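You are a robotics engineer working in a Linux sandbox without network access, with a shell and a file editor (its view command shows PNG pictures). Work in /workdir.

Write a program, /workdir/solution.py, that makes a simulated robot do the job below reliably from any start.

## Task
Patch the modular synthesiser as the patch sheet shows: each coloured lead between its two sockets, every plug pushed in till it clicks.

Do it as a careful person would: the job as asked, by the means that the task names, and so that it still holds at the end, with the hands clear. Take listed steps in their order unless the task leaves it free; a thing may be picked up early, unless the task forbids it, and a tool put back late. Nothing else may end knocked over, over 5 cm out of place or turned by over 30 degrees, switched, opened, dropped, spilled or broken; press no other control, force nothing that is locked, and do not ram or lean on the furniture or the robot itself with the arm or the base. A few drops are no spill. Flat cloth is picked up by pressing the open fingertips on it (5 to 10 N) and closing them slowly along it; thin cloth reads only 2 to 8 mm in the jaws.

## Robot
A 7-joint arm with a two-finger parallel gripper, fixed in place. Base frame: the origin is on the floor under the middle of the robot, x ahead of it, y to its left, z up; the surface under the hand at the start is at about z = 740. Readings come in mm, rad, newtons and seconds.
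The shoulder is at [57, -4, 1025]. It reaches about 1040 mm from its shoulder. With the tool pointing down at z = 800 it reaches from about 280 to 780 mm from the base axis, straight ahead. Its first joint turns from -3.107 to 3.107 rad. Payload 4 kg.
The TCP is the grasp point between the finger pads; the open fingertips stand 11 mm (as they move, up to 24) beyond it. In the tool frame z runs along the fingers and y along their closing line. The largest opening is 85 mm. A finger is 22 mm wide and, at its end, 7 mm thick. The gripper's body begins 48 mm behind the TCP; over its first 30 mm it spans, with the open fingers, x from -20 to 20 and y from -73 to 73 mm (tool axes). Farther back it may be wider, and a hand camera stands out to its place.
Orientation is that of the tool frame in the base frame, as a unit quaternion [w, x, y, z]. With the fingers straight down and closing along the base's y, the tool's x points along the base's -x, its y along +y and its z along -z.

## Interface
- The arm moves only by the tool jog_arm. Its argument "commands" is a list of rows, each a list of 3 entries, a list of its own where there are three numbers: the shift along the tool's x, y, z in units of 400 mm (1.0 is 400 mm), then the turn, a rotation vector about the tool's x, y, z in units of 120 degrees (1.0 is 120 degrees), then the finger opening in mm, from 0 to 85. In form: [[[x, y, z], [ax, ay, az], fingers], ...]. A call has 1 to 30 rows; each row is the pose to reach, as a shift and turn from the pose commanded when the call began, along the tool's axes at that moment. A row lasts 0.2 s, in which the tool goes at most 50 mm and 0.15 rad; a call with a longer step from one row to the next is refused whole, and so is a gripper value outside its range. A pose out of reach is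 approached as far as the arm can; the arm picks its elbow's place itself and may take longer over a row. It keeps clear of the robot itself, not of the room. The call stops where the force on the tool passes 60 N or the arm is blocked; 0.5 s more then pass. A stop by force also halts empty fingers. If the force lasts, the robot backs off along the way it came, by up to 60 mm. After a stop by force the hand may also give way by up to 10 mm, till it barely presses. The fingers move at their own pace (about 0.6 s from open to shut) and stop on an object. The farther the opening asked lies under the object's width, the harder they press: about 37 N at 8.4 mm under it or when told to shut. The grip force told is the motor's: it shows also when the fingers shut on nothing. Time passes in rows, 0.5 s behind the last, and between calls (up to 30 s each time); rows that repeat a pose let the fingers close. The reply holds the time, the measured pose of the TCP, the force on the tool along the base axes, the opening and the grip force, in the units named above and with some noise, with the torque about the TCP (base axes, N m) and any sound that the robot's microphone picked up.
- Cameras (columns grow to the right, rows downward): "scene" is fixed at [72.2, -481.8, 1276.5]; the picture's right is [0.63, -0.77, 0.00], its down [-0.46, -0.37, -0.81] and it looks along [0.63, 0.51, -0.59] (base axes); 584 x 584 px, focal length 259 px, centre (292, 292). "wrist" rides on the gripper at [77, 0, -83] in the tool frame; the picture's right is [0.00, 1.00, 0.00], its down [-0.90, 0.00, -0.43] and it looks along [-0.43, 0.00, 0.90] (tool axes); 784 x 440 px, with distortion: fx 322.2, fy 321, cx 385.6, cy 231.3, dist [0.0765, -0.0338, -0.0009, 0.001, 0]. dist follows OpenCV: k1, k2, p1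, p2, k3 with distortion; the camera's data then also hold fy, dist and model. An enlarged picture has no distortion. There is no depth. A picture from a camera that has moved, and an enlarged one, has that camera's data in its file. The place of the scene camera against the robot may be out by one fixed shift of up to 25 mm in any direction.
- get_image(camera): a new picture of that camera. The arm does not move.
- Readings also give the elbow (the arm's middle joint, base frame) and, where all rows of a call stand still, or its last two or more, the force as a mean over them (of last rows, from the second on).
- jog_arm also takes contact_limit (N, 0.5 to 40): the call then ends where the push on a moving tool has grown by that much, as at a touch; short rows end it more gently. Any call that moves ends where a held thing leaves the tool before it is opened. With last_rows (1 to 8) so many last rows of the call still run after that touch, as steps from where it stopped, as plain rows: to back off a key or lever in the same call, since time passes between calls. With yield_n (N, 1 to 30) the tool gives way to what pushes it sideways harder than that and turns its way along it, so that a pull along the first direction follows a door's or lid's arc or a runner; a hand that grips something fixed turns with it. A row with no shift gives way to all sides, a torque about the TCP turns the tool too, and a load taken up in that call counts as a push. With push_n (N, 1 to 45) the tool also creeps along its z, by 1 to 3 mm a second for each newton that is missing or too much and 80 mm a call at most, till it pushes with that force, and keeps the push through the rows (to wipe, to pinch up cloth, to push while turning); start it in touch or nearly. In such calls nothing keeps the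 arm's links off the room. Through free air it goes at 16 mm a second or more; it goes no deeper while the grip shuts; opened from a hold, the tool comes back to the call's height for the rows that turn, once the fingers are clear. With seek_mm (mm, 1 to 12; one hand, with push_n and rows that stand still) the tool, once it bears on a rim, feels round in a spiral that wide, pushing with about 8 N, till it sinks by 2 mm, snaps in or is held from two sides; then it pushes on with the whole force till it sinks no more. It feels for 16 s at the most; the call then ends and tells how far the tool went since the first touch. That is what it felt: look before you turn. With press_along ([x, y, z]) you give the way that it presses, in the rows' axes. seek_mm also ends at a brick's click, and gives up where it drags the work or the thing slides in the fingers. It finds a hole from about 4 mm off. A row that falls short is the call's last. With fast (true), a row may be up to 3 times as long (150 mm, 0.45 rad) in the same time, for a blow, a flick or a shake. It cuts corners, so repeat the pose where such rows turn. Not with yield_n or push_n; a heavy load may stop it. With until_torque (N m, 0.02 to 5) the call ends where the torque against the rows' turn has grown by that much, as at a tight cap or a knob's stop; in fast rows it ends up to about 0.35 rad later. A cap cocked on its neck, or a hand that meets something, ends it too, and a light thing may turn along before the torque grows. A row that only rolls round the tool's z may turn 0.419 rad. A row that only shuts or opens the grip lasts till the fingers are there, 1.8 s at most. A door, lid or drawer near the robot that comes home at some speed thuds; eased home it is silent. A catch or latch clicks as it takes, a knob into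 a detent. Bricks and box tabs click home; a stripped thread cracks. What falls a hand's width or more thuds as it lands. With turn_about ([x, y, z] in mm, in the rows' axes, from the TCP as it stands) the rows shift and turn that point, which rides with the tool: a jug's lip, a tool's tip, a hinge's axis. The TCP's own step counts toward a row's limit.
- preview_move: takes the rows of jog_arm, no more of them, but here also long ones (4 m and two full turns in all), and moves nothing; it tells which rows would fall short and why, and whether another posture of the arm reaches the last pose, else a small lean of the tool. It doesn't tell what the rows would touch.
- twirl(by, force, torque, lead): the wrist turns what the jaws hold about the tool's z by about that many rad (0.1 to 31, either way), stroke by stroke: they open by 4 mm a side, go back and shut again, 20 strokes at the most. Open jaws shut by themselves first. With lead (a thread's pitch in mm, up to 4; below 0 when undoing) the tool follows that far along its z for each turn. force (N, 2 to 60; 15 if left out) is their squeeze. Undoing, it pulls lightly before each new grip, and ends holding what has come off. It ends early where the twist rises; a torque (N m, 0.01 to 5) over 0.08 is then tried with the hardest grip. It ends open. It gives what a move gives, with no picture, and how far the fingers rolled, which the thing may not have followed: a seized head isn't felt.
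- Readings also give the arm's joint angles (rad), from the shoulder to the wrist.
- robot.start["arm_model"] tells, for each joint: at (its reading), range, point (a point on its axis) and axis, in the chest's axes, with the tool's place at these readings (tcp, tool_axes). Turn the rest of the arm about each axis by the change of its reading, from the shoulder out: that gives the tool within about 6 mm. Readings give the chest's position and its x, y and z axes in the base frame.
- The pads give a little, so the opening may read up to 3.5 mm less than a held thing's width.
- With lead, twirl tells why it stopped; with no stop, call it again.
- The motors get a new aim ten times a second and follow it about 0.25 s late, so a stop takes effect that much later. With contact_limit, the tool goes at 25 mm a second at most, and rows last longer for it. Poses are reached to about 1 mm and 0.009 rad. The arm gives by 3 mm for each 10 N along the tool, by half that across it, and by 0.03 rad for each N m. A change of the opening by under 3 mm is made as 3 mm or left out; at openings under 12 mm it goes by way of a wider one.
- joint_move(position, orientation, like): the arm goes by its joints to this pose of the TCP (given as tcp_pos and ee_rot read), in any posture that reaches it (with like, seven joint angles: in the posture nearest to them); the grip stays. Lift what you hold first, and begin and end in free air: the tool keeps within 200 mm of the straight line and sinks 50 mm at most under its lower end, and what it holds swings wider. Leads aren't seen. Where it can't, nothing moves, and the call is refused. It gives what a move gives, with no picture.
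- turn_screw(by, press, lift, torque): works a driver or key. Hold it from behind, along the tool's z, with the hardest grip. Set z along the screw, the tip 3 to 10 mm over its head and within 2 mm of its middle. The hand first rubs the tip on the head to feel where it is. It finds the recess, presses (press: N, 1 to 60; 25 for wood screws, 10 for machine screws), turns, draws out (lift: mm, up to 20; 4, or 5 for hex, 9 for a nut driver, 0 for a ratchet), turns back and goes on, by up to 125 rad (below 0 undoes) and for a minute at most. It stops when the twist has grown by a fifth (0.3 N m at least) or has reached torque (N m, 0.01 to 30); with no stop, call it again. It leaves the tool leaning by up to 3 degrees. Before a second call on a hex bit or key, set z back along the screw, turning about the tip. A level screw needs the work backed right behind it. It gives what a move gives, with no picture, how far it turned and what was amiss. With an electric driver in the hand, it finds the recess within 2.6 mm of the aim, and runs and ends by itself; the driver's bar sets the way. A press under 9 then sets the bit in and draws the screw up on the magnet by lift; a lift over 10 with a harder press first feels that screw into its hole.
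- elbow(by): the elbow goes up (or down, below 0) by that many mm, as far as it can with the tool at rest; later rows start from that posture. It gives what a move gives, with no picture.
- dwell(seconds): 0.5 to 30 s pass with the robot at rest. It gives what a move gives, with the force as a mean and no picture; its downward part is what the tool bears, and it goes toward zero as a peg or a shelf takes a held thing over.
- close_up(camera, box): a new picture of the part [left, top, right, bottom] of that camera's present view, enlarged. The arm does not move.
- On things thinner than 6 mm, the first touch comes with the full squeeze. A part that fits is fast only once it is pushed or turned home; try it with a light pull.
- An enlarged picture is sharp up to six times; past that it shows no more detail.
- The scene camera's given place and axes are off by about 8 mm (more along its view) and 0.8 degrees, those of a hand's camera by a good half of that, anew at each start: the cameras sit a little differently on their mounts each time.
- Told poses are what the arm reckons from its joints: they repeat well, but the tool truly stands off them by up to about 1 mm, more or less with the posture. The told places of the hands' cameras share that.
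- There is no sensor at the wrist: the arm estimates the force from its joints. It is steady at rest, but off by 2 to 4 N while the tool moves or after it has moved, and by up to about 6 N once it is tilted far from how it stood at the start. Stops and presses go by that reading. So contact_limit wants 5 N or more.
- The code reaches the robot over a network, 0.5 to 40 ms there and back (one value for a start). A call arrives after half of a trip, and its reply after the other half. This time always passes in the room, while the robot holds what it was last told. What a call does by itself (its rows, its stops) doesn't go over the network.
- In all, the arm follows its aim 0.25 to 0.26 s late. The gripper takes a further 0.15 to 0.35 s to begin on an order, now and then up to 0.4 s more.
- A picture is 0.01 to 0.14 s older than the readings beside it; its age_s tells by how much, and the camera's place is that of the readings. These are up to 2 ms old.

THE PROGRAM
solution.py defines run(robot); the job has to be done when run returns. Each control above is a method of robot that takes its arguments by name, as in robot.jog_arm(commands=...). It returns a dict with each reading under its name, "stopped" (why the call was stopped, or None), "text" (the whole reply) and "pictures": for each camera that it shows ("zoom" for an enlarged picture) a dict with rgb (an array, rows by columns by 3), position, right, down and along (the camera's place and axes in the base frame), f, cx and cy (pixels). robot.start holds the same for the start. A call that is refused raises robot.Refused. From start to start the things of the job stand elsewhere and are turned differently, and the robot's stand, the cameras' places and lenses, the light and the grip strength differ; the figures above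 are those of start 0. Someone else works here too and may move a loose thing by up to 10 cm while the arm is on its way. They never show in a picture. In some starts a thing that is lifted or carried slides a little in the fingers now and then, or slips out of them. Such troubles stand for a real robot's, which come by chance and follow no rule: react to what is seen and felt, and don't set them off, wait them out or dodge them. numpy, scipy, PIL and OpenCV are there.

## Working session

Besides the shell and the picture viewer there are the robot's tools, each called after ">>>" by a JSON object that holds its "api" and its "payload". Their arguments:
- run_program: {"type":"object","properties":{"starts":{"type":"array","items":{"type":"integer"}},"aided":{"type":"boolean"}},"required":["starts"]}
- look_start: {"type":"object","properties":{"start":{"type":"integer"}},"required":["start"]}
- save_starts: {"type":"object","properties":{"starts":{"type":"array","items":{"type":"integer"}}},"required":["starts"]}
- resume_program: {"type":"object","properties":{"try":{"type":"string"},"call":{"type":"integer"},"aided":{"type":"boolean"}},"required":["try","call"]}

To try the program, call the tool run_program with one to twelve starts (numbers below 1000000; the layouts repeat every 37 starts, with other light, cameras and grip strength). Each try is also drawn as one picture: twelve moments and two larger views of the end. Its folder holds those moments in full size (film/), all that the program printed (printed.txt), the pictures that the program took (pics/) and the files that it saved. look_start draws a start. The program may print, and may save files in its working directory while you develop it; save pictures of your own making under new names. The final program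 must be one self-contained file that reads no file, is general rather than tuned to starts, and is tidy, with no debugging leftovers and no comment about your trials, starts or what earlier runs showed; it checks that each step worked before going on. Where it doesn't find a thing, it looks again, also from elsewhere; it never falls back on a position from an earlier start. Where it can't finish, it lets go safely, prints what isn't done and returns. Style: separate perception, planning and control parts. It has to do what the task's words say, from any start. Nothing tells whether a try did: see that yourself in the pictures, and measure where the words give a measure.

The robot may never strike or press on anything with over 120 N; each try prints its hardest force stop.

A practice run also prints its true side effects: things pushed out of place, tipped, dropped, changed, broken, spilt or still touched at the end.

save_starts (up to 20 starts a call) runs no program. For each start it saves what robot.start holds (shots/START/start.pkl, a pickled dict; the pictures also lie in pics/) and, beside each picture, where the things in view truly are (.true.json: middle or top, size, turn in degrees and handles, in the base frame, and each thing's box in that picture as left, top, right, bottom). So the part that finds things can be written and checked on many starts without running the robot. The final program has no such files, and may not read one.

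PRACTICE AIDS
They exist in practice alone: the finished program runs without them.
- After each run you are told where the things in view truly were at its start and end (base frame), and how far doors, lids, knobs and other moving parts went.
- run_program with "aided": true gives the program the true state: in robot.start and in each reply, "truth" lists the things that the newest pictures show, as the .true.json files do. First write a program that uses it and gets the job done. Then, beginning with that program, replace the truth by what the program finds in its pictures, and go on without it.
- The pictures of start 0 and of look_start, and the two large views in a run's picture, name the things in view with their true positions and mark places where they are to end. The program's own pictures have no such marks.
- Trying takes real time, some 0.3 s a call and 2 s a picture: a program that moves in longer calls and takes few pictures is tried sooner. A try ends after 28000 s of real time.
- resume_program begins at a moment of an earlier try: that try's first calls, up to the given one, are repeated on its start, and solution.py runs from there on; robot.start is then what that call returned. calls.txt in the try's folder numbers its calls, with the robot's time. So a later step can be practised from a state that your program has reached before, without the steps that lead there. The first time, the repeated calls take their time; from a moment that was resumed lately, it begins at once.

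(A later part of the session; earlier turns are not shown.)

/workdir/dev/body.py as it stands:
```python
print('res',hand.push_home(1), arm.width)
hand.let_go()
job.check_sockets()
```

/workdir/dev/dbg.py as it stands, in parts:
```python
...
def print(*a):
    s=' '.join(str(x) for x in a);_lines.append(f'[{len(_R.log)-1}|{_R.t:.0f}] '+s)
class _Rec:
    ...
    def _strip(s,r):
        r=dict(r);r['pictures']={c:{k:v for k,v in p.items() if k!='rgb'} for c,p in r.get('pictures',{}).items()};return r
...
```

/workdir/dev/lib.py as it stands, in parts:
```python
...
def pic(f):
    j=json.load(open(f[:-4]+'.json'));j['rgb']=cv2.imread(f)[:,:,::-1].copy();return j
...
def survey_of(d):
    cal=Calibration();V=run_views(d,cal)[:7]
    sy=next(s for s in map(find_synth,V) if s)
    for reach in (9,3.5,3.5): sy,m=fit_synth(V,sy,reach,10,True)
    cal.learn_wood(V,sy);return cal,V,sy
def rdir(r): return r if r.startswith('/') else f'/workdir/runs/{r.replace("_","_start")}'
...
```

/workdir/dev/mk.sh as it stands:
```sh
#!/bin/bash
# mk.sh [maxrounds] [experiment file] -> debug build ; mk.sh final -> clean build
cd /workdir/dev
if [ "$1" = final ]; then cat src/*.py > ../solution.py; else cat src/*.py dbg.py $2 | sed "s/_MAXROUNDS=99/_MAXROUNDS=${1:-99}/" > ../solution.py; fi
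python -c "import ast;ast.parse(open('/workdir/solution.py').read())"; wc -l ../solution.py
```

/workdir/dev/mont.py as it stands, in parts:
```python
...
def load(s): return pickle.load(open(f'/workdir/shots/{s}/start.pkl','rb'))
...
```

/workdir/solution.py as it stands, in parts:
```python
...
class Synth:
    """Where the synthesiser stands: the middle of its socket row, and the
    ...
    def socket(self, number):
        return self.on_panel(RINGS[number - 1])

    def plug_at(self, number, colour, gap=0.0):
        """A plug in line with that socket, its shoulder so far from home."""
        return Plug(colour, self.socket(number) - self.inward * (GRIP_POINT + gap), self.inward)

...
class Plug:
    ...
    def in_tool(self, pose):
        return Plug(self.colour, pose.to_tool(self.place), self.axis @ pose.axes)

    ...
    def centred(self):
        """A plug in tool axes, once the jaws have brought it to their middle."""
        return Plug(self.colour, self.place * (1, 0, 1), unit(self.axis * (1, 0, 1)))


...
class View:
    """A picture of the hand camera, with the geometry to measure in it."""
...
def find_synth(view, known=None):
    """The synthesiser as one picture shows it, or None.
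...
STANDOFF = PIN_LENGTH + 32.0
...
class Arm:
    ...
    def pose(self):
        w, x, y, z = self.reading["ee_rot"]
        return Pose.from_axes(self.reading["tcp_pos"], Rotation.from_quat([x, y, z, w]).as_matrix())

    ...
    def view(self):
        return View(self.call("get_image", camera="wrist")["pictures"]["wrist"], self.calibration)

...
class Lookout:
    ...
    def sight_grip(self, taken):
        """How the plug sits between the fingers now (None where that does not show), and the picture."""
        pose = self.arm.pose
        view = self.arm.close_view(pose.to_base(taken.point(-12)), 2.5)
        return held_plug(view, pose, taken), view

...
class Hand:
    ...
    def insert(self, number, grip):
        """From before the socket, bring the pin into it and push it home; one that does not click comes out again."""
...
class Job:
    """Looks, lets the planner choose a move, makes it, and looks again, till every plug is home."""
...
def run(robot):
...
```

```bash
cd /workdir; cat dev/src/00_head.py; cat dev/src/10_view.py
```

```text
"""Patch a modular synthesiser as its patch sheet shows.

The hand camera is calibrated on the front panel, the sheet is read, and the
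leads are fitted one by one.  A lead is lifted by one plug, its free plug is
laid down on a clear part of the desk, and both plugs are then pushed home.
Where a cord lies round a foot of the case, that end of the case is first
tipped and set down outside the loop.

The file has four parts: geometry, perception, planning and control.
Lengths are in mm, forces in N, and angles in degrees unless named otherwise.
"""
import collections
import contextlib
import functools
import itertools
import math
from dataclasses import dataclass, replace

import cv2
import numpy as np
from scipy.optimize import least_squares
from scipy.spatial.transform import Rotation

# =============================================================================
# Geometry: the shapes of the things, and frames
# =============================================================================

UP = np.array([0.0, 0.0, 1.0])
NOMINAL_DESK_Z = 740.0

# The front panel, in panel axes: along the socket row, up the slope, outward.
SOCKET_COUNT = 12
SOCKET_PITCH = 36.0
SOCKET_HEIGHT = 57.0
PANEL_SLOPE = 55.0
MODULE_EDGES = (-216.0, -144.0, -72.0, 36.0, 108.0, 216.0)
MODULES = tuple(zip(MODULE_EDGES, MODULE_EDGES[1:]))
RINGS = np.array([[(i - 5.5) * SOCKET_PITCH, 0.0, 0.0] for i in range(SOCKET_COUNT)])
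LAMPS = np.array([[(a + b) / 2, 49.8, 1.5] for a, b in MODULES])
SCREWS = np.array([[x, y, 0.6] for a, b in MODULES for x in (a + 5, b - 5) for y in (-28.1, 79.1)])

# The case, measured from the middle of the socket row.
CASE_HALF_WIDTH = 230.0
CASE_FRONT = 23.0
CASE_BACK = 146.0
CASE_HEIGHT = 128.0
CHEEK_WIDTH = 14.0
FOOT_ASIDE, FOOT_FRONT, FOOT_BACK = 190.0, -2.0, -122.0

# A plug, measured along its axis backward from the shoulder behind the pin.
PIN_LENGTH = 30.0
BODY_FRONT, BODY_BACK, BOOT_END = 6.2, 33.9, 44.0
BODY_RADIUS = 7.1
PLUG_WIDTH = 15.0
AXIS_HEIGHT = 7.3
GRIP_POINT = 21.0
CORD_LENGTH = {"red": 350.0, "yellow": 410.0, "blue": 350.0, "green": 350.0, "purple": 350.0}

# The hand, in tool axes.
CAMERA_PLACE = np.array([77.0, 0.0, -83.0])
CAMERA_LEAN = 25.6
FINGER_TIP = 23.5
FINGER_HALF_WIDTH = 11.0
FINGER_THICKNESS = 13.5


def unit(vector):
    return np.asarray(vector, float) / np.linalg.norm(vector)


def heading(azimuth):
    """The level unit vector with that azimuth."""
    angle = math.radians(azimuth)
    return np.array([math.cos(angle), math.sin(angle), 0.0])


def direction(azimuth, pitch):
    """The unit vector with that azimuth that rises by pitch."""
    angle = math.radians(pitch)
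    return heading(azimuth) * math.cos(angle) + UP * math.sin(angle)


def azimuth_of(vector):
    return math.degrees(math.atan2(vector[1], vector[0]))


def wrap(angle):
    return (angle + 180.0) % 360.0 - 180.0


def turn_matrix(rotation_vector):
    return cv2.Rodrigues(np.asarray(rotation_vector, float))[0]


def turn_vector(matrix):
    return Rotation.from_matrix(matrix).as_rotvec()


@dataclass(frozen=True)
class Pose:
    """A pose of the tool.

    The hand camera looks toward the azimuth, the fingers tilt from straight
    down toward it, and lean to its left.
    """
    place: np.ndarray
    azimuth: float
    tilt: float = 0.0
    lean: float = 0.0

    @property
    def axes(self):
        left = heading(self.azimuth + 90)
        fingers = direction(self.azimuth, self.tilt - 90)
        upright = np.column_stack([np.cross(left, fingers), left, fingers])
        return turn_matrix(heading(self.azimuth) * math.radians(self.lean)) @ upright

    @staticmethod
    def from_axes(place, axes):
        back = np.cross(axes[:, 1], UP)
        lean = math.degrees(math.asin(axes[2, 1]))
        tilt = math.degrees(math.asin(np.clip(axes[:, 2] @ unit(back), -1, 1)))
        return Pose(np.asarray(place, float), azimuth_of(back), tilt, lean)

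    def shifted(self, shift):
        return replace(self, place=self.place + shift)

    def at_height(self, z):
        return self.shifted(UP * (z - self.place[2]))

    def turned_near(self, azimuth):
        """The same pose, its azimuth written as near as can be to the given one."""
        return replace(self, azimuth=azimuth + wrap(self.azimuth - azimuth))

    def blend(self, other, share):
        mix = lambda a, b: a + (b - a) * share
        return Pose(mix(self.place, other.place), mix(self.azimuth, other.azimuth),
                    mix(self.tilt, other.tilt), mix(self.lean, other.lean))

    def to_base(self, points):
        return self.place + np.asarray(points) @ self.axes.T

    def to_tool(self, points):
        return (np.asarray(points) - self.place) @ self.axes


@dataclass(frozen=True)
class Synth:
    """Where the synthesiser stands: the middle of its socket row, and the
    azimuth in which one looks at its panel."""
    origin: np.ndarray
    azimuth: float

    @property
    def desk_z(self):
        return self.origin[2] - SOCKET_HEIGHT

    @property
    def panel_axes(self):
        along, slope = heading(self.azimuth - 90), direction(self.azimuth, PANEL_SLOPE)
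        return np.column_stack([along, slope, np.cross(along, slope)])

    @property
    def inward(self):
        return -self.panel_axes[:, 2]

    @property
    def desk_axes(self):
        return np.column_stack([heading(self.azimuth - 90), -heading(self.azimuth), UP])

    def on_panel(self, points):
        return self.origin + np.asarray(points) @ self.panel_axes.T

    def socket(self, number):
        return self.on_panel(RINGS[number - 1])

    def plug_at(self, number, colour, gap=0.0):
        """A plug in line with that socket, its shoulder so far from home."""
        return Plug(colour, self.socket(number) - self.inward * (GRIP_POINT + gap), self.inward)

    def on_desk(self, points):
        """Base coordinates of (to the right, in front of the sockets, over the desk)."""
        return self.origin - UP * SOCKET_HEIGHT + np.asarray(points) @ self.desk_axes.T

    def desk_coordinates(self, points):
        return (np.asarray(points) - self.origin + UP * SOCKET_HEIGHT) @ self.desk_axes

    def foot(self, side, front=FOOT_FRONT):
        return self.on_desk((side * FOOT_ASIDE, front, 0))

    def moved(self, side, drawn, back):
        """The case after a hand has swung that end (1 right, -1 left) back and drawn it outward.

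        Its weight is then on the far hind foot, about which it swings and which trails after the hand.
        """
        pivot, angle = self.foot(-side, FOOT_BACK), side * back / (2 * FOOT_ASIDE)
        trail = turn_matrix(UP * angle / 2) @ unit(self.on_desk((side * CASE_HALF_WIDTH, CASE_FRONT, 0)) - pivot)
        return Synth(pivot + turn_matrix(UP * angle) @ (self.origin - pivot) + trail * drawn,
                     self.azimuth + math.degrees(angle))

    def distance_from(self, other):
        """How far the middle of the case is from where it is in the other stand."""
        middle = (0, (CASE_FRONT - CASE_BACK) / 2, 0)
        return math.dist(self.on_desk(middle), other.on_desk(middle))

    def tipped(self, pose, angle):
        """Where a hand that holds the case goes when the case is tipped back on its hind feet."""
        pivot, turn = self.on_desk((0, FOOT_BACK, 0)), turn_matrix(heading(self.azimuth + 90) * math.radians(angle))
        return Pose.from_axes(pivot + turn @ (pose.place - pivot), turn @ pose.axes).turned_near(pose.azimuth)

    def carried(self, pose, other):
        """Where a hand that holds the case goes when the case is moved to the other stand."""
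        return replace(pose, place=other.on_desk(self.desk_coordinates(pose.place)),
                       azimuth=pose.azimuth + wrap(other.azimuth - self.azimuth))

    def case_distance(self, points):
        """How far the points are outside the case (a lower bound near its edges)."""
        right, front, height = np.moveaxis(self.desk_coordinates(points), -1, 0)
        cheek = np.where(np.abs(right) > MODULE_EDGES[-1] - 3, 4.0, 0.0)
        panel = (np.asarray(points) - self.origin) @ self.panel_axes[:, 2] - cheek
        return np.maximum.reduce([np.abs(right) - CASE_HALF_WIDTH, front - CASE_FRONT,
                                  -front - CASE_BACK, height - CASE_HEIGHT, panel])


@dataclass(frozen=True)
class Plug:
    """A plug: the place of its grip point, and the way that its pin points."""
    colour: str
    place: np.ndarray
    axis: np.ndarray

    @property
    def azimuth(self):
        return azimuth_of(self.axis)

    @property
    def pitch(self):
        return math.degrees(math.asin(np.clip(self.axis[2], -1, 1)))

    def point(self, behind_shoulder):
        """Points on the axis, so far behind the shoulder."""
        return self.place + np.multiply.outer(GRIP_POINT - np.asarray(behind_shoulder), self.axis)

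    def in_tool(self, pose):
        return Plug(self.colour, pose.to_tool(self.place), self.axis @ pose.axes)

    def in_base(self, pose):
        return Plug(self.colour, pose.to_base(self.place), pose.axes @ self.axis)

    def centred(self):
        """A plug in tool axes, once the jaws have brought it to their middle."""
        return Plug(self.colour, self.place * (1, 0, 1), unit(self.axis * (1, 0, 1)))


# =============================================================================
# Perception: pictures and colours
# =============================================================================

# Colours as (log red/green, log blue/green), measured from the desk's wood.
LEAD_CHROMA = {"red": (0.88, 0.08), "yellow": (0.07, -1.0), "blue": (-0.55, 0.87),
               "green": (-0.85, -0.30), "purple": (0.40, 0.95)}
GREY_CHROMA = (-0.13, 0.27)
USUAL_WOOD_CHROMA = (0.20, -0.36)


def chroma_of(rgb):
    logs = np.log(rgb.astype(np.float32) + 8)
    return np.stack([logs[..., 0] - logs[..., 1], logs[..., 2] - logs[..., 1]], axis=-1)


def blur(image, sigma):
    return cv2.GaussianBlur(image, (0, 0), sigma)


def disc(radius):
    return cv2.getStructuringElement(cv2.MORPH_ELLIPSE, (2 * radius + 1, 2 * radius + 1))


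def peaks(response, radius, floor, most):
    """The (column, row) of the strongest local maxima."""
    rows, columns = np.nonzero((response >= cv2.dilate(response, disc(radius))) & (response > floor))
    order = np.argsort(-response[rows, columns])[:most]
    return np.column_stack([columns[order], rows[order]])


class Calibration:
    """What is learnt about the hand camera: its mounting error and colour cast."""

    def __init__(self):
        self.mount = np.zeros(6)
        self.wood = np.array(USUAL_WOOD_CHROMA, np.float32)

    def learn_wood(self, views, synth):
        right, front = np.meshgrid(np.arange(-300, 301, 6.0), np.arange(40, 141, 6.0))
        points = synth.on_desk(np.stack([right, front, 0 * right], axis=-1))
        samples = np.vstack([view.sample(view.rgb, points)[view.shows(points)] for view in views])
        samples = samples[samples.mean(axis=1) > 60]
        if len(samples) > 200:
            self.wood = np.median(chroma_of(samples), axis=0)


class View:
    """A picture of the hand camera, with the geometry to measure in it."""

    def __init__(self, picture, calibration):
        self.rgb = np.ascontiguousarray(picture["rgb"])
        self.calibration = calibration
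        self.told_place = np.array(picture["position"], float)
        u, _, vt = np.linalg.svd(np.column_stack([picture["right"], picture["down"], picture["along"]]))
        self.told_axes = u @ vt
        self.focal = np.array([picture["f"], picture.get("fy", picture["f"])], float)
        self.centre = np.array([picture["cx"], picture["cy"]], float)
        self.distortion = np.array(picture.get("dist", np.zeros(5)), float)
        self.size = np.array(self.rgb.shape[1::-1])
        self._colour_maps = {}

    def frame(self, mount=None):
        mount = self.calibration.mount if mount is None else mount
        return self.told_place + self.told_axes @ mount[:3], self.told_axes @ turn_matrix(mount[3:])

    @property
    def place(self):
        return self.frame()[0]

    def project(self, points, mount=None):
        place, axes = self.frame(mount)
        local = (np.asarray(points) - place) @ axes
        depth = np.maximum(local[..., 2], 1e-3)
        x, y = local[..., 0] / depth, local[..., 1] / depth
        k1, k2, p1, p2, k3 = self.distortion
        r2 = np.minimum(x * x + y * y, 2.4)
        radial = 1 + r2 * (k1 + r2 * (k2 + r2 * k3))
        bent = np.stack([x * radial + 2 * p1 * x * y + p2 * (r2 + 2 * x * x),
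                         y * radial + 2 * p2 * x * y + p1 * (r2 + 2 * y * y)], axis=-1)
        return np.clip(bent * self.focal + self.centre, -1e4, 1e4)

    def rays(self, pixels):
        matrix = np.array([[self.focal[0], 0, self.centre[0]], [0, self.focal[1], self.centre[1]], [0, 0, 1]])
        flat = cv2.undistortPoints(np.asarray(pixels, float).reshape(-1, 1, 2), matrix, self.distortion)
        rays = np.column_stack([flat.reshape(-1, 2), np.ones(len(flat))]) @ self.frame()[1].T
        return rays / np.linalg.norm(rays, axis=1, keepdims=True)

    def at_height(self, pixels, z):
        """Where the pixels' rays meet the level z."""
        rays = self.rays(pixels)
        return self.place + rays * ((z - self.place[2]) / np.minimum(rays[:, 2], -1e-3))[:, None]

    def shows(self, points, border=2):
        pixels = self.project(points)
        return np.all((pixels >= border) & (pixels <= self.size - 1 - border), axis=-1)

    def mm_per_pixel(self, point):
        return np.linalg.norm(point - self.place) / self.focal[0]

    def sample(self, image, points):
        """The image's values at a grid of points in space; zero outside the picture."""
        pixels = self.project(points).astype(np.float32)
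        return cv2.remap(image, pixels[..., 0], pixels[..., 1], cv2.INTER_LINEAR)

    def _map(self, name, make):
        key = (name, tuple(self.calibration.wood))
        if key not in self._colour_maps:
            self._colour_maps[key] = make().astype(np.float32)
        return self._colour_maps[key]

    @property
    def grey(self):
        return self._map("grey", lambda: self.rgb.mean(axis=2))

    @property
    def chroma(self):
        return self._map("chroma", lambda: chroma_of(blur(self.rgb.astype(np.float32), 0.6)) - self.calibration.wood)

    def colour(self, name):
        """For each pixel, from 0 to 1, how far it has the colour of that lead."""
        def make():
            plain = np.array(GREY_CHROMA if name in ("blue", "purple") else (0.0, 0.0))
            span = np.array(LEAD_CHROMA[name]) - plain
            offset = (self.chroma - plain) / (span @ span)
            share, aside = offset @ span, np.abs(offset @ (-span[1], span[0]))
            return np.clip((share - 0.15) / 0.6, 0, 1) * np.clip((0.52 * share + 0.05 - aside) / 0.12, 0, 1)
        return self._map(name, make)

    def shade(self, name):
        """For each pixel, how dark it is in the channel in which that lead is darkest."""
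        channel = np.argmin((LEAD_CHROMA[name][0] + USUAL_WOOD_CHROMA[0], 0, LEAD_CHROMA[name][1]))
        return self._map(("shade", channel), lambda: -np.log(blur(self.rgb[..., channel].astype(np.float32), 0.6) + 25))
```

>>> {"api": "save_starts", "payload": {"starts": [1013]}}

```text
shots/1013: start.pkl, pics/000_scene.true.json, pics/000_wrist.true.json
```

```bash
cd /workdir/dev; cat src/35_plugs.py
```

```text
# =============================================================================
# Perception: plugs
# =============================================================================

def grid(*axes):
    return np.array(list(itertools.product(*axes)), float)


# Points of a plug seen from above, as (behind the shoulder, aside), that have its colour or have not.
PLUG_BODY = grid((9, 14, 20, 26, 31), (-4.5, 0, 4.5))
PLUG_BOOT = grid((38, 42, 46), (0,))
PLUG_FLANKS = grid((10, 20, 30), (-13, 13))
PLUG_BOOT_FLANKS = grid((43, 47), (-8, 8))
PLUG_PIN = grid((-1, -6, -12), (-3, 0, 3))


def plug_on_desk(view, colour, spot):
    """The level plug near that spot that best fits the colours, and how well it does (0 to 1)."""
    trials = grid(np.arange(0, 360, 10), np.arange(-8, 9, 2), (-2, 0, 2))
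    angles = np.radians(trials[:, 0])
    axes = np.column_stack([np.cos(angles), np.sin(angles), 0 * angles])
    sides = np.cross(UP, axes)
    places = spot + axes * trials[:, 1:2] + sides * trials[:, 2:]

    def share(pattern):
        points = (places[:, None] + axes[:, None] * (GRIP_POINT - pattern[:, :1])
                  + sides[:, None] * pattern[:, 1:])
        return view.sample(view.colour(colour), points).mean(axis=1)

    scores = (0.7 * share(PLUG_BODY) + 0.3 * share(PLUG_BOOT) - 0.6 * share(PLUG_PIN)
              - 0.4 * share(PLUG_FLANKS) - 0.3 * share(PLUG_BOOT_FLANKS))
    best = scores.argmax()
    return Plug(colour, places[best], axes[best]), scores[best]


def body_outline(plug, eye):
    """Points on the outline of a plug's coloured body as seen from the eye, and their neighbours along it."""
    aside = unit(np.cross(plug.axis, eye - plug.place))
    toward = np.cross(aside, plug.axis)
    from_behind = (eye - plug.point(BODY_BACK)) @ plug.axis < 0
    back_arc = np.array((104, 114, 124, 134) if from_behind else (44, 52, 60, 68))
    sides = grid(np.linspace(BODY_FRONT + 3, BODY_BACK - 3, 6), (-87, 87))
    rims = np.vstack([grid((BODY_FRONT,), np.linspace(-56, 56, 8)), grid((BODY_BACK,), [*back_arc, *-back_arc])])

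    def on_body(stations):
        angles = np.radians(stations[:, 1:])
        return plug.point(stations[:, 0]) + BODY_RADIUS * (toward * np.cos(angles) + aside * np.sin(angles))

    return on_body(np.vstack([sides, rims])), on_body(np.vstack([sides + (1, 0), rims + (0, 2)]))


def match_outline(view, plug, reach):
    """For each point of the outline: its outward normal, the nearest edge of the colour, and whether it is one."""
    points, neighbours = map(view.project, body_outline(plug, view.place))
    normals = (neighbours - points) @ [[0, 1], [-1, 0]]
    normals /= np.linalg.norm(normals, axis=1, keepdims=True) + 1e-9
    normals *= np.sign(np.sum(normals * (points - points.mean(axis=0)), axis=1, keepdims=True))
    scale = view.mm_per_pixel(plug.place)
    gap = max(1.0, 0.4 / scale)
    count = math.ceil(2 * reach / scale / gap) + 4
    offsets = np.arange(-count, count + 1) * gap / 2
    lines = (points[:, None] + normals[:, None] * offsets[:, None]).astype(np.float32)
    colour, shade = (cv2.remap(image, lines[..., 0], lines[..., 1], cv2.INTER_LINEAR, borderMode=cv2.BORDER_REPLICATE)
                     for image in (view.colour(plug.colour), view.shade(plug.colour)))
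    inner, outer = np.maximum.accumulate(colour, axis=1)[:, 2:-6], colour[:, 8:]
    falls = np.maximum(0.7 * (colour[:, 2:-6] - colour[:, 6:-2]) + 1.3 * (shade[:, 2:-6] - shade[:, 6:-2]), 0)
    falls *= np.clip(0.4 + inner / 0.25, 0, 1) * np.clip((0.8 - outer) / 0.5, 0, 1)
    offsets = offsets[4:-4]
    steepest = offsets[np.argmax(falls * (1 - 0.4 * np.abs(offsets) / offsets[-1]), axis=1)]
    weights = falls * (np.abs(offsets - steepest[:, None]) < 1.2 * gap) + 1e-9
    edges = points + normals * (weights @ offsets / weights.sum(axis=1))[:, None]
    return normals, edges, weights.max(axis=1) > 0.3


def fit_plug(views, plug, frame, doubt, reaches=(4.0, 2.0, 1.2)):
    """Fit a plug to its outline in the views; returns the fit and the share of the outline that agrees.

    The doubt is how far it may lie off the given one: along the frame's three axes (mm), and
    turned about the frame's second and third (degrees).
    """
    doubt = np.array(doubt, float)
    values = np.zeros(5)

    def moved(change):
        change = change * doubt
        return Plug(plug.colour, plug.place + frame @ change[:3],
                    turn_matrix(frame[:, 1:] @ np.radians(change[3:])) @ plug.axis)

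    def errors(change):
        trial = moved(change)
        return np.concatenate([
            np.sum(normals * (view.project(body_outline(trial, view.place)[0]) - edges), axis=1)
            * view.mm_per_pixel(trial.place) for view, (normals, edges, _) in zip(views, matches)])

    for reach in reaches:
        matches = [match_outline(view, moved(values), reach) for view in views]
        found = np.concatenate([match[2] for match in matches])
        misses = errors(values)
        slopes = np.column_stack([(errors(values + step) - misses) / 0.01 for step in 0.01 * np.eye(5)])
        step = np.zeros(5)
        for tolerance in (reach, reach / 2, reach / 4):
            weights = found / (1 + ((misses + slopes @ step) / tolerance) ** 2) / 0.5 ** 2
            step = -np.linalg.solve((slopes.T * weights) @ slopes + np.eye(5), (slopes.T * weights) @ misses + values)
        values = values + step
    leeway = 0.4 + 0.5 * max(view.mm_per_pixel(plug.place) for view in views)
    return moved(values), float(np.mean(found & (np.abs(errors(values)) < leeway)))


def level_frame(azimuth):
    return np.column_stack([heading(azimuth), heading(azimuth + 90), UP])


def lying_plug(colour, spot, azimuth, desk_z):
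    return Plug(colour, spot * (1, 1, 0) + UP * (desk_z + AXIS_HEIGHT), heading(azimuth))


def loose_plugs(view, synth, colour):
    """The plugs of that colour that one picture shows on the desk, each with a score."""
    spots = synth.on_desk(desk_grid(AXIS_HEIGHT))
    body = blur(view.sample(view.colour(colour), spots), 3.5 / DESK_CELL)
    found = []
    for column, row in peaks(body, int(12 / DESK_CELL), 0.5, 16):
        spot = spots[row, column]
        if not well_seen(view, synth, spot):
            continue
        plug, score = plug_on_desk(view, colour, spot)
        if score > 0.4:
            plug, agreement = fit_plug([view], plug, level_frame(plug.azimuth), (5, 5, 0.5, 3, 15))
            if agreement > 0.5 and view.shows(plug.point([0, BOOT_END])).all():
                found.append((score * agreement / view.mm_per_pixel(spot) ** 0.5, plug))
    return found


def distinct_plugs(scored):
    """The best of each group of sightings of one plug, best first."""
    plugs = []
    for _, plug in sorted(scored, key=lambda sighting: -sighting[0]):
        if all(np.linalg.norm(plug.place - other.place) > 13 for other in plugs):
            plugs.append(plug)
    return plugs


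def plug_close_up(views, plug, desk_z):
    """A loose plug as close views show it: flat on the desk, unless a raised one fits clearly better."""
    frame = level_frame(plug.azimuth)
    flat, flat_agreement = fit_plug(views, lying_plug(plug.colour, plug.place, plug.azimuth, desk_z), frame,
                                    (6, 6, 0.3, 0.5, 15))
    if flat_agreement > 0.85:
        return flat, flat_agreement
    sight = unit(views[-1].place - plug.place)
    guesses = [Plug(plug.colour, plug.place + sight * rise / sight[2], direction(plug.azimuth, pitch))
               for rise, pitch in ((3, 0), (4, -12), (10, 0), (10, 15), (14, -22), (24, -35))]
    fits = [fit_plug(views, guess, frame, (8, 8, 8, 15, 15), (5.0, 3.0, 2.0, 1.2)) for guess in guesses]
    raised, agreement = max(fits, key=lambda fit: fit[1])
    clearly = agreement > flat_agreement + 0.1 and raised.place[2] > desk_z + AXIS_HEIGHT - 1.5
    return (raised, agreement) if clearly else (flat, flat_agreement)


def lead_volume(views, points):
    """For each of a grid of points in space, whether all the views show a lead of one colour there."""
    return np.max([np.min([view.sample(view.colour(colour), points) for view in views], axis=0)
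                   for colour in LEAD_CHROMA], axis=0) > 0.5


def seated_gap(views, synth, number, colour):
    """How far the plug of that colour stands out from home in that socket; None where none shows there."""
    def filled(plug):
        shares = [0.0]
        for view in views:
            outline = body_outline(plug, view.place)[0]
            inside = outline + 0.3 * (plug.place - outline)
            if view.shows(inside).all():
                shares.append(view.sample(view.colour(colour), inside[None]).mean())
        return max(shares)

    plug = max((synth.plug_at(number, colour, gap) for gap in (0, 7, 14, 21)), key=filled)
    if filled(plug) < 0.4:
        return None
    clear = [view for view in views if view.shows(plug.place)]
    plug, _ = fit_plug(clear, plug, synth.panel_axes[:, [2, 0, 1]], (8, 0.5, 0.5, 1, 1))
    return (synth.socket(number) - plug.point(0)) @ synth.inward


def held_plug(view, pose, taken):
    """The plug between the fingers, in tool axes, or None. It may have slid or turned since it was taken."""
    def fit(along, down, turn):
        guess = Plug(taken.colour, taken.place + taken.axis * along + (0, 0, down),
                     turn_matrix((0, math.radians(turn), 0)) @ taken.axis)
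        plug, agreement = fit_plug([view], guess.in_base(pose), pose.axes, (3, 1.5, 2, 8, 1))
        return plug.in_tool(pose), agreement

    plug, agreement = fit(0, 0, 0)
    if agreement < 0.8:
        plug, agreement = max(itertools.starmap(fit, grid((0, -7, 7, -14, 14), (0, -4, 4), (0, -15, 15))),
                              key=lambda found: found[1] - 0.012 * math.dist(found[0].place, taken.place))
    return plug if agreement > 0.6 else None
```

```bash
cd /workdir/dev; cat src/55_paths.py
```

```text
# =============================================================================
# Planning: poses and paths
# =============================================================================

GRASP_OPENING = 24.0
TRAVEL_HEIGHT = 215.0
CARRY_HEIGHT = 173.0
STANDOFF = PIN_LENGTH + 32.0
EASY_STRAIN = 0.04

# Where a plug is looked at from on the way down to it, as (aside, over the grasp).
CLOSE_LOOKS = ((45.0, 125.0), (-20.0, 85.0))

# A free plug hangs so far behind the held one, and its tip so much lower than the cord is long.
HANG_BEHIND, HANG_EXTRA = 75.0, 58.0
HANG_CLEARANCE = 105.0
LANE_FRONT = 100.0

# To get a front foot over a cord, the case is tipped back by that angle.  The arm gives by so much under
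# its weight, and by so much before it slides.
HOP_TIP, HOP_SAG, HOP_LAG = 9.0, 4.0, 7.0


def viewpoint(target, azimuth, tilt, distance):
    """The pose in which the camera has the target in the middle of its picture."""
    pose = Pose(np.zeros(3), azimuth, tilt)
    return pose.shifted(target - direction(azimuth, tilt + CAMERA_LEAN - 95) * distance - pose.to_base(CAMERA_PLACE))


def reachable_viewpoint(kinematics, desk_z, target, azimuth, tilt, distance):
    """A pose near that viewpoint that the arm reaches, and its postures."""
    changes = grid((0, -12, 12, -25, 25, -45), (0, -10, 10, -20))
    for more_azimuth, more_tilt in sorted(changes, key=lambda change: np.abs(change).sum()):
        pose = viewpoint(target, azimuth + more_azimuth, tilt + more_tilt, distance)
        pose = kinematics.within_reach(pose.at_height(max(pose.place[2], desk_z + TRAVEL_HEIGHT)))
        postures = kinematics.postures(pose)
        if postures:
            return pose, postures
    return None, []


def grasp_pose(plug, tilt, flipped, desk_z, lean=0.0):
    """The pose with the fingertips astride a plug on the desk.

    The camera is on the cord's side (flipped: on the pin's), and the fingers tilt away from it.
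    """
    pose = Pose(np.zeros(3), plug.azimuth + 180 * flipped, tilt + (-plug.pitch if flipped else plug.pitch), lean)
    corner = np.abs(np.sin(np.radians([pose.tilt, lean]))) @ (FINGER_HALF_WIDTH, GRASP_OPENING / 2 + 7)
    tips = plug.point(17.5) * (1, 1, 0) + UP * (max(desk_z + 1.3, plug.place[2] - 8) + corner)
    return pose.shifted(tips - pose.to_base((0, 0, FINGER_TIP)))


def holding(grip, goal):
    """The pose that brings a plug, held as the grip says in tool axes, to the goal."""
    x, _, z = grip.axis
    if x < 0:
        pose = Pose(np.zeros(3), goal.azimuth, math.degrees(math.atan2(z, -x)) + goal.pitch)
    else:
        pose = Pose(np.zeros(3), goal.azimuth + 180, math.degrees(math.atan2(-z, x)) - goal.pitch)
    return pose.shifted(goal.place - pose.to_base(grip.place))


def inserting_pose(kinematics, synth, grip, number, gap):
    """The pose that holds a plug so far from home before its socket, aslant where the arm needs it; or None."""
    tip = synth.socket(number) - synth.inward * (gap - PIN_LENGTH)
    for slant in (-1.5, 3, -6, 7):
        axis = direction(synth.azimuth, PANEL_SLOPE - 90 + slant)
        pose = holding(grip, Plug(grip.colour, tip - axis * (PIN_LENGTH + GRIP_POINT), axis))
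        if (not kinematics.overreach(pose) and not kinematics.overreach(pose.shifted(synth.inward * (gap + 6)))
                and clears_things(pose.shifted(synth.inward * (gap - 12)), PLUG_WIDTH, synth, 0.0)):
            return pose
    return None


def overhead(kinematics, pose, desk_z):
    """A pose above that one, from which the arm may go elsewhere by its joints."""
    return kinematics.within_reach(kinematics.leaning_out(pose.at_height(desk_z + TRAVEL_HEIGHT)))


def close_looks(kinematics, grasp, synth):
    """The poses from which a plug is looked at on the way down to it, the first one away from the case."""
    left = heading(grasp.azimuth + 90)
    away = max((left, -left), key=lambda way: synth.case_distance(grasp.place + way * 20))
    return [kinematics.within_reach(grasp.shifted(away * aside + UP * height)) for aside, height in CLOSE_LOOKS]


def ways_in(kinematics, grasp, synth):
    """The poses in which the fingers may come down, on a plug or before or behind it, to slide along it then."""
    poses = [grasp.shifted(heading(grasp.azimuth) * shift) for shift in (12, -12, 24, -24, 36)]
    return [grasp] + [pose for pose in poses
                      if clears_things(pose, GRASP_OPENING, synth) and not kinematics.overreach(pose)]


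def finger_ways(grasp, desk_z):
    """The points through which the fingertips come down to a grasp, as a grid of places by heights."""
    across = GRASP_OPENING / 2 + np.array([0.0, 3, 6, 9])
    tips = grasp.to_base(grid(np.arange(-12, 13, 3), (*across, *-across), (FINGER_TIP,)))
    return tips[:, None] * (1, 1, 0) + np.outer(desk_z + np.arange(3, 70, 3), UP)


@dataclass(frozen=True)
class Move:
    """One plug's way to a socket, or to a better place on the desk.

    With a draw, the plug first goes there, to pull its cord out from under the case.  With a park, the
    whole lead is lifted and its other plug, the twin, is laid down there.  The hand turns by the turn.
    """
    plug: Plug
    tilt: float
    flipped: bool
    goal: Plug
    turn: float
    socket: int = None
    twin: Plug = None
    park: np.ndarray = None
    draw: np.ndarray = None
    lean: float = 0.0
    posture: np.ndarray = None

    def grasp(self, desk_z):
        return grasp_pose(self.plug, self.tilt, self.flipped, desk_z, self.lean)

    def stages(self, synth, kinematics, start, grip):
        """The corners of the path from just over the grasp, by the names of its stages."""
        def raised(pose, height):
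            return kinematics.within_reach(pose.at_height(synth.desk_z + height))

        def aloft(spot, clearance):
            place = spot * (1, 1, 0) + heading(end.azimuth) * HANG_BEHIND
            place[2] = synth.desk_z + clearance + CORD_LENGTH[self.plug.colour] + HANG_EXTRA
            return kinematics.within_reach(kinematics.leaning_out(Pose(place, end.azimuth)))

        end = holding(grip, self.goal).turned_near(start.azimuth + self.turn)
        if self.socket is None:
            low = [raised(start, 52), raised(end, 52)]
            clear = all(clears_things(pose, PLUG_WIDTH, synth, 5.0) for pose in resampled(low, 25))
            return {"shift": low if clear else [raised(start, CARRY_HEIGHT), raised(end, CARRY_HEIGHT)],
                    "lower": [end]}
        stages = {}
        if self.draw is not None:
            far = kinematics.leaning_out(replace(start, place=self.draw)).blend(replace(start, place=self.draw), 0.5)
            stages["draw"] = [raised(start, 55), kinematics.within_reach(far)]
            start = stages["draw"][-1]
        over_start = raised(kinematics.leaning_out(start), CARRY_HEIGHT)
        over_end = raised(end, CARRY_HEIGHT)
        if self.park is None:
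            return {**stages, "lift": [over_start, over_end], "approach": [end]}
        spots = hanging_route(synth, self.twin.point(BOOT_END), self.park)
        touch = aloft(self.park, -12)
        drop = over_end.place[2] - touch.place[2]
        return {**stages,
                "lift": [over_start, aloft(spots[0], 45)],
                "cross": [aloft(spot, HANG_CLEARANCE) for spot in spots],
                "lay": [touch.blend(over_end, share).at_height(touch.place[2] + drop * share ** 1.5)
                        for share in np.linspace(0, 1, 7)],
                "approach": [end]}


def hanging_route(synth, first, last):
    """The places over which a hanging plug goes, in front of the case rather than over it."""
    line = np.linspace(first, last, 30) * (1, 1, 0) + UP * synth.desk_z
    if synth.case_distance(line[5:]).min() > 45:
        return [first, last]
    right = synth.desk_coordinates(first)[0]
    return [first, synth.on_desk((np.clip(right, -CASE_HALF_WIDTH - 60, CASE_HALF_WIDTH + 60), LANE_FRONT, 0)), last]


def fine_path(kinematics, start, corners, stride):
    """Evenly spaced poses from the start through the corners, all within reach."""
    return [kinematics.within_reach(pose) for pose in resampled([start, *corners], stride)]


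def clear_path(synth, path):
    return all(clears_things(pose, PLUG_WIDTH, synth, 1.0) for pose in path)


def easiest_posture(kinematics, postures, path):
    """Of the postures from which the arm gets along the path, the one with least strain, and that strain."""
    best = (math.inf, None)
    for posture in postures:
        track = kinematics.follow(posture, path) if best[0] > EASY_STRAIN else None
        if track:
            strains = [kinematics.strain(joints) for joints in track]
            best = min(best, (max(strains) / 2 + strains[-1], posture), key=lambda option: option[0])
    return best


def rehearsed(move, synth, kinematics):
    """The move with a posture in which the arm gets through it, or None; a hanging lead may turn either way."""
    grasp = move.grasp(synth.desk_z)
    grip = move.plug.in_tool(grasp)
    entry = overhead(kinematics, grasp, synth.desk_z)
    postures = kinematics.postures(entry)
    for turn in [move.turn] + ([] if move.park is None else [move.turn - math.copysign(360, move.turn)]):
        stages = replace(move, turn=turn).stages(synth, kinematics, grasp, grip)
        corners = [*close_looks(kinematics, grasp, synth), grasp, *itertools.chain(*stages.values())]
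        path = fine_path(kinematics, entry, corners, 40)
        if move.socket:
            path += resampled([path[-1], path[-1].shifted(synth.inward * STANDOFF)], 40)
        _, posture = easiest_posture(kinematics, postures if clear_path(synth, path) else [], path)
        if posture is not None:
            return replace(move, turn=turn, posture=posture)
    return None


def approach_from_above(kinematics, desk_z, poses):
    """A pose over the first of these and a posture in it from which the arm gets through them, or None."""
    if any(kinematics.overreach(pose) for pose in poses):
        return None
    entry = overhead(kinematics, poses[0], desk_z)
    _, posture = easiest_posture(kinematics, kinematics.postures(entry), fine_path(kinematics, entry, poses, 40))
    return None if posture is None else (entry, posture)


def cheek_grasps(synth, side, station):
    """The poses with the fingertips astride that wooden cheek, so far up its slope, the best first.

    The more the fingers tilt, the nearer the wrist stays to the shoulder, and the more the arm can lift.
    """
    spot = synth.on_panel((side * (CASE_HALF_WIDTH - CHEEK_WIDTH / 2), station, 0))
    for tilt, way in grid((PANEL_SLOPE, 42, 30, 18, 5), (1, -1)):
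        pose = Pose(np.zeros(3), synth.azimuth + 90 * (1 - way), tilt * way)
        corner = FINGER_HALF_WIDTH * math.sin(math.radians(PANEL_SLOPE - tilt))
        yield pose.shifted(spot - synth.inward * corner - pose.to_base((0, 0, FINGER_TIP)))


def hop_corners(synth, side, grasp, goal):
    """The corners by which a hand that holds the case tips it, takes it to the goal, and sets it down."""
    raised, end = synth.tipped(grasp, HOP_TIP).shifted(UP * HOP_SAG), synth.carried(grasp, goal)
    slide = goal.foot(-side, FOOT_BACK) - synth.foot(-side, FOOT_BACK)
    lag = slide * HOP_LAG / max(np.linalg.norm(slide), HOP_LAG)
    return [raised, synth.carried(raised, goal).shifted(lag), end.shifted(lag / 2), end]


def cheek_approach(kinematics, synth, side, station, goal):
    """A grasp of that cheek with which the arm can take the case to the goal, and the way to it; or None.

    A straight wrist cannot follow a turn about every axis, so a grasp with a bent one is preferred.
    """
    options = []
    for grasp in cheek_grasps(synth, side, station):
        poses = [grasp.shifted(-synth.inward * 30), grasp, *hop_corners(synth, side, grasp, goal)]
        way = approach_from_above(kinematics, synth.desk_z, poses)
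        if way:
            track = kinematics.follow(way[1], fine_path(kinematics, way[0], poses, 40))
            if min(abs(joints[5]) for joints in track[-4:]) > 0.4:
                return grasp, way
            options.append((grasp, way))
    return next(iter(options), None)
```

```bash
cd /workdir/dev; cat > mkres2.py <<'E'
# mkres2.py run start picture-of-panel "entered" "clicked" opening [body.py] : resume a clean run (no log)
from lib import *
import subprocess,offplan,os
r,s,pn=sys.argv[1:4];d=rdir(r)
cf=f'/tmp/cal_{r}_{pn}.pkl'
if not os.path.exists(cf):
    cal,V,sy=survey_of(d);sy=find_synth(View(pic(f'{d}/pics/{pn}_wrist.png'),cal),sy)
    pickle.dump((cal.mount,cal.wood,sy.origin,sy.azimuth),open(cf,'wb'))
mount,wood,origin,az=pickle.load(open(cf,'rb'));print(mount,wood,origin,az)
S=pickle.load(open(f'/workdir/shots/{s}/start.pkl','rb'));S.pop('truth',None);S.pop('text',None)
S['pictures']={'wrist':{k:v for k,v in S['pictures']['wrist'].items() if k not in('rgb','truth')}}
def plain(x):
    if isinstance(x,dict): return {k:plain(v) for k,v in x.items()}
    if isinstance(x,(np.ndarray,np.generic)): return x.tolist()
    if isinstance(x,(list,tuple)): return [plain(v) for v in x]
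    return x
body=''.join('    '+l for l in open(sys.argv[7])) if len(sys.argv)>7 else '    _work(job)\n'
subprocess.run('./mk.sh')
open('../solution.py','a').write(f'''
_S={plain(S)!r}
_S['pictures']['wrist']['rgb']=np.full((440,784,3),128,np.uint8)
_recinit=_Rec.__init__
def _ri(s,robot):
    _recinit(s,robot);s.now=robot.start;s.start=_S;s.log[0]=('start',{{}},s._strip(_S))
_Rec.__init__=_ri
_work=Job.work
def _resumed(job):
    arm,lo,hand=job.arm,job.lookout,job.hand
    arm.reading=_R.now;arm.opening={sys.argv[6]};arm.calibration.mount=np.array({mount.tolist()});arm.calibration.wood=np.array({np.asarray(wood).tolist()})
    sy=lo.synth=Synth(np.array({origin.tolist()}),{float(az)});lo.patch={offplan.PATCH!r}
    hand.entered.update({sys.argv[4]});hand.clicked.update({sys.argv[5]})
    lo.calibrate=lo.read_patch=lambda:None
    _ss=lo.search_synth
    def once(v): lo.search_synth=_ss
    lo.search_synth=once
{body}
Job.work=_resumed
''')
E
cat > /tmp/bodyA.py <<'E'
taken=sy.plug_at(2,'yellow',STANDOFF).in_tool(arm.pose).centred()
_jog=arm.jog
def jog(poses,**o):
    r=_jog(poses,**o);print('     jog',{k:v for k,v in o.items() if k in('push_n','contact_limit','seek_mm')},'at',((arm.pose.place-sy.socket(2))@sy.panel_axes).round(1),'F',(np.array(arm.reading['ft_force'])@sy.panel_axes).round(1),'w',arm.width);return r
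arm.jog=jog
try: hand.insert(2,taken)
except Setback as e: print('Setback:',e)
print('grip',lo.sight_grip(taken)[0]);arm.view()
E
python mkres2.py 050_1013 1013 363 "{1:'red',5:'red',4:'blue',6:'blue'}" "{1,4,5,6}" 0.0 /tmp/bodyA.py
```

```text
2778 ../solution.py
[ 1.06 -2.4  -3.16 -0.01 -0.   -0.  ] [ 0.18 -0.36] [257.89 451.53 797.47] 38.95039269973052
```

>>> {"api": "resume_program", "payload": {"try": "050_start1013", "call": 294}}

```text
start 1013: the program ran to its end; ended at 785 s after 7 calls; force stops 0; side effects: synth yellow b is still touched; picture: runs/052_start1013/film.png
truly, at the start (base frame, mm): red synthesiser lead middle [432.0, 294.0, 743.0]; red synthesiser plug middle [337.0, 221.0, 747.0], turned -41.0 degrees; red synthesiser plug middle [372.0, 191.0, 747.0], turned -41.0 degrees; yellow synthesiser lead middle [40.0, 786.0, 743.0]; yellow synthesiser plug middle [-86.0, 736.0, 747.0], turned -59.0 degrees; yellow synthesiser plug middle [-62.0, 697.0, 747.0], turned -59.0 degrees; blue synthesiser lead middle [156.0, 403.0, 743.0]; blue synthesiser plug middle [247.0, 324.0, 747.0], turned 60.0 degrees; blue synthesiser plug middle [270.0, 363.0, 747.0], turned 60.0 degrees; green synthesiser lead middle [202.0, 710.0, 743.0]; green synthesiser plug middle [83.0, 690.0, 747.0], turned -70.0 degrees; green synthesiser plug middle [99.0, 647.0, 747.0], turned -70.0 degrees; purple synthesiser lead middle [634.0, 294.0, 743.0]; purple synthesiser plug middle [591.0, 181.0, 747.0], turned -10.0 degrees; purple synthesiser plug middle [636.0, 173.0, 747.0], turned -10.0 degrees
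truly, at the end (base frame, mm): red synthesiser lead middle [113.0, 541.0, 828.0]; red synthesiser plug middle [125.0, 595.0, 800.0], turned 117.0 degrees; red synthesiser plug middle [218.0, 485.0, 800.0], turned 129.0 degrees; yellow synthesiser lead middle [67.0, 429.0, 778.0]; yellow synthesiser plug middle [221.0, 336.0, 748.0], turned 69.0 degrees; yellow synthesiser plug middle [119.0, 548.0, 832.0], turned 131.0 degrees; blue synthesiser lead middle [146.0, 404.0, 817.0]; blue synthesiser plug middle [241.0, 457.0, 800.0], turned 131.0 degrees; blue synthesiser plug middle [194.0, 512.0, 800.0], turned 159.0 degrees; green synthesiser lead middle [180.0, 708.0, 743.0]; green synthesiser plug middle [62.0, 651.0, 748.0], turned -54.0 degrees; green synthesiser plug middle [99.0, 647.0, 748.0], turned -68.0 degrees; purple synthesiser lead middle [634.0, 294.0, 743.0]; purple synthesiser plug middle [591.0, 181.0, 747.0], turned -10.0 degrees; purple synthesiser plug middle [636.0, 173.0, 747.0], turned -10.0 degrees; modular synthesiser middle [303.0, 487.0, 804.0], turned -50.0 degrees
[7|784] Patched: red 1 to 5, yellow 2 to 8, blue 4 to 6, green 7 to 10, purple 9 to 11 | setbacks 1 | real 12
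```

```bash
cd /workdir/runs/052_start1013; cat trace.txt; ls pics
```

```text
[1|0]   sight_grip [ 2.6  0.1 20.1] th18.5
[2|0]   socket None
[3|784]      jog {'contact_limit': 14.0} at [ 0.2 21.1 77. ] F [-0.3 -0.3  0. ] w 14.9
[4|784]   sight_grip [ 3.   0.3 19.9] th18.8
[5|784]   socket None
[5|784] Setback: the panel is not where it was seen
[6|784]   sight_grip [ 2.9  0.3 20.1] th18.6
[6|784] grip Plug(colour='yellow', place=array([ 2.90762715,  0.31415901, 20.08387136]), axis=array([-0.94795294,  0.00047504,  0.31841012]))
[7|784] Patched: red 1 to 5, yellow 2 to 8, blue 4 to 6, green 7 to 10, purple 9 to 11
339_zoom.json
339_zoom.png
340_wrist.json
340_wrist.png
343_zoom.json
343_zoom.png
344_wrist.json
344_wrist.png
345_zoom.json
345_zoom.png
346_wrist.json
346_wrist.png
```

```bash
cd /workdir/dev; python mkres2.py 050_1013 1013 310 "{1:'red',5:'red',4:'blue',6:'blue'}" "{1,4,5,6}" 0.0 /tmp/bodyA.py
```

```text
2778 ../solution.py
[ 1.06 -2.4  -3.16 -0.01 -0.   -0.  ] [ 0.18 -0.36] [256.42 446.41 797.56] 40.32081948207415
```

>>> {"api": "resume_program", "payload": {"try": "050_start1013", "call": 294}}

```text
start 1013: the program ran to its end; ended at 818 s after 19 calls; force stops 0; side effects: synth yellow b is still touched; picture: runs/053_start1013/film.png
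truly, at the start (base frame, mm): red synthesiser lead middle [432.0, 294.0, 743.0]; red synthesiser plug middle [337.0, 221.0, 747.0], turned -41.0 degrees; red synthesiser plug middle [372.0, 191.0, 747.0], turned -41.0 degrees; yellow synthesiser lead middle [40.0, 786.0, 743.0]; yellow synthesiser plug middle [-86.0, 736.0, 747.0], turned -59.0 degrees; yellow synthesiser plug middle [-62.0, 697.0, 747.0], turned -59.0 degrees; blue synthesiser lead middle [156.0, 403.0, 743.0]; blue synthesiser plug middle [247.0, 324.0, 747.0], turned 60.0 degrees; blue synthesiser plug middle [270.0, 363.0, 747.0], turned 60.0 degrees; green synthesiser lead middle [202.0, 710.0, 743.0]; green synthesiser plug middle [83.0, 690.0, 747.0], turned -70.0 degrees; green synthesiser plug middle [99.0, 647.0, 747.0], turned -70.0 degrees; purple synthesiser lead middle [634.0, 294.0, 743.0]; purple synthesiser plug middle [591.0, 181.0, 747.0], turned -10.0 degrees; purple synthesiser plug middle [636.0, 173.0, 747.0], turned -10.0 degrees
truly, at the end (base frame, mm): red synthesiser lead middle [133.0, 557.0, 820.0]; red synthesiser plug middle [129.0, 602.0, 801.0], turned 115.0 degrees; red synthesiser plug middle [220.0, 490.0, 801.0], turned 127.0 degrees; yellow synthesiser lead middle [80.0, 443.0, 770.0]; yellow synthesiser plug middle [222.0, 338.0, 748.0], turned 67.0 degrees; yellow synthesiser plug middle [149.0, 572.0, 805.0], turned 138.0 degrees; blue synthesiser lead middle [147.0, 411.0, 816.0]; blue synthesiser plug middle [243.0, 462.0, 801.0], turned 130.0 degrees; blue synthesiser plug middle [197.0, 518.0, 801.0], turned 158.0 degrees; green synthesiser lead middle [180.0, 708.0, 743.0]; green synthesiser plug middle [62.0, 651.0, 748.0], turned -54.0 degrees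; green synthesiser plug middle [100.0, 647.0, 748.0], turned -67.0 degrees; purple synthesiser lead middle [634.0, 294.0, 743.0]; purple synthesiser plug middle [591.0, 181.0, 747.0], turned -10.0 degrees; purple synthesiser plug middle [636.0, 173.0, 747.0], turned -10.0 degrees; modular synthesiser middle [306.0, 490.0, 805.0], turned -51.0 degrees
[19|818] The plug in socket 2 looks home, but was not heard to click. | setbacks 0 | real 146
```

```bash
cd /workdir/runs/$(ls /workdir/runs | tail -1); pwd; cat trace.txt | cut -c1-220; ls pics
```

```text
/workdir/runs/053_start1013
[1|0]   sight_grip [ 2.  0. 21.] th17.5
[1|0]   socket [-0.4  0.2 -0. ]
[2|784]      jog {'contact_limit': 14.0} at [-0.5 22.1 77.9] F [ 1.3 -0.6 -0.5] w 14.9
[3|784]   sight_grip [ 2.5  0.3 20.9] th17.6
[3|784]   socket [-0.7  0.1  0. ]
[4|785]      jog {'contact_limit': 14.0} at [-0.6 22.6 57.3] F [-0.7 -1.  -0.3] w 14.9
[5|793]    ~ jog_arm the tool went since the first touch: [9.3, 8.3, -9.8] | stopped in row 10: it sank and bears again, or is held from two sides; the commanded pose is now the measured one
[5|793]      jog {'push_n': 30.0, 'seek_mm': 4} at [-0.7 20.9 26.9] F [ 1.1 -0.6  2.6] w 14.9
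[6|794]      jog {} at [-0.4 20.9 26.8] F [ 1.5 -1.6  2.8] w 14.9
[6|794] push_home 2
[7|796]      jog {'push_n': 30.0} at [-0.8 21.1 25.1] F [ 8.5  0.2 29.9] w 14.9
[8|799]      jog {'push_n': 5.0} at [-0.7 20.6 25.4] F [ 1.5 -1.   4.9] w 14.9
[9|801]      jog {'push_n': 45.0} at [-3.5 27.4  8.4] F [ 3.8  7.6 24.5] w 14.9
[10|804]      jog {'push_n': 5.0} at [-3.3 27.2  9. ] F [-2.9  5.8  5.2] w 14.9
[11|806]      jog {} at [-2.7 27.4  9.4] F [ 1.5 -0.4  1.1] w 19.7
[12|807]      jog {} at [-0.9 21.9 24.4] F [ 0.  -0.6 -1. ] w 19.7
[13|808]      jog {} at [-3.3 21.9 24.4] F [-3.7  1.3  0.1] w 14.9
[14|811]      jog {'push_n': 45.0} at [-3.7 22.5 22.7] F [ 6.8  4.8 44. ] w 14.9
[15|814]      jog {'push_n': 5.0} at [-3.3 21.7 24.5] F [-1.7  2.5  5.7] w 14.3
[16|816]      jog {'contact_limit': 35.0} at [ 4.9  8.9 45.8] F [  2.9 -15.2 -17.5] w 14.3
[17|818]      jog {'contact_limit': 35.0} at [-3.7 20.9 29.6] F [  4.7 -16.4  -6.2] w 14.3
[17|818]   draw_out False
[18|818]   sight_grip [-4.7  0.3 16.3] th18.4
[18|818] grip Plug(colour='yellow', place=array([-4.66457345,  0.3303023 , 16.34956975]), axis=array([-0.94871678,  0.0017311 ,  0.31612257]))
[19|818] Patched: red 1 to 5, yellow 2 to 8, blue 4 to 6, green 7 to 10, purple 9 to 11
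[19|818] The plug in socket 2 looks home, but was not heard to click.
340_zoom.json
340_zoom.png
342_zoom.json
342_zoom.png
357_zoom.json
357_zoom.png
358_wrist.json
358_wrist.png
```

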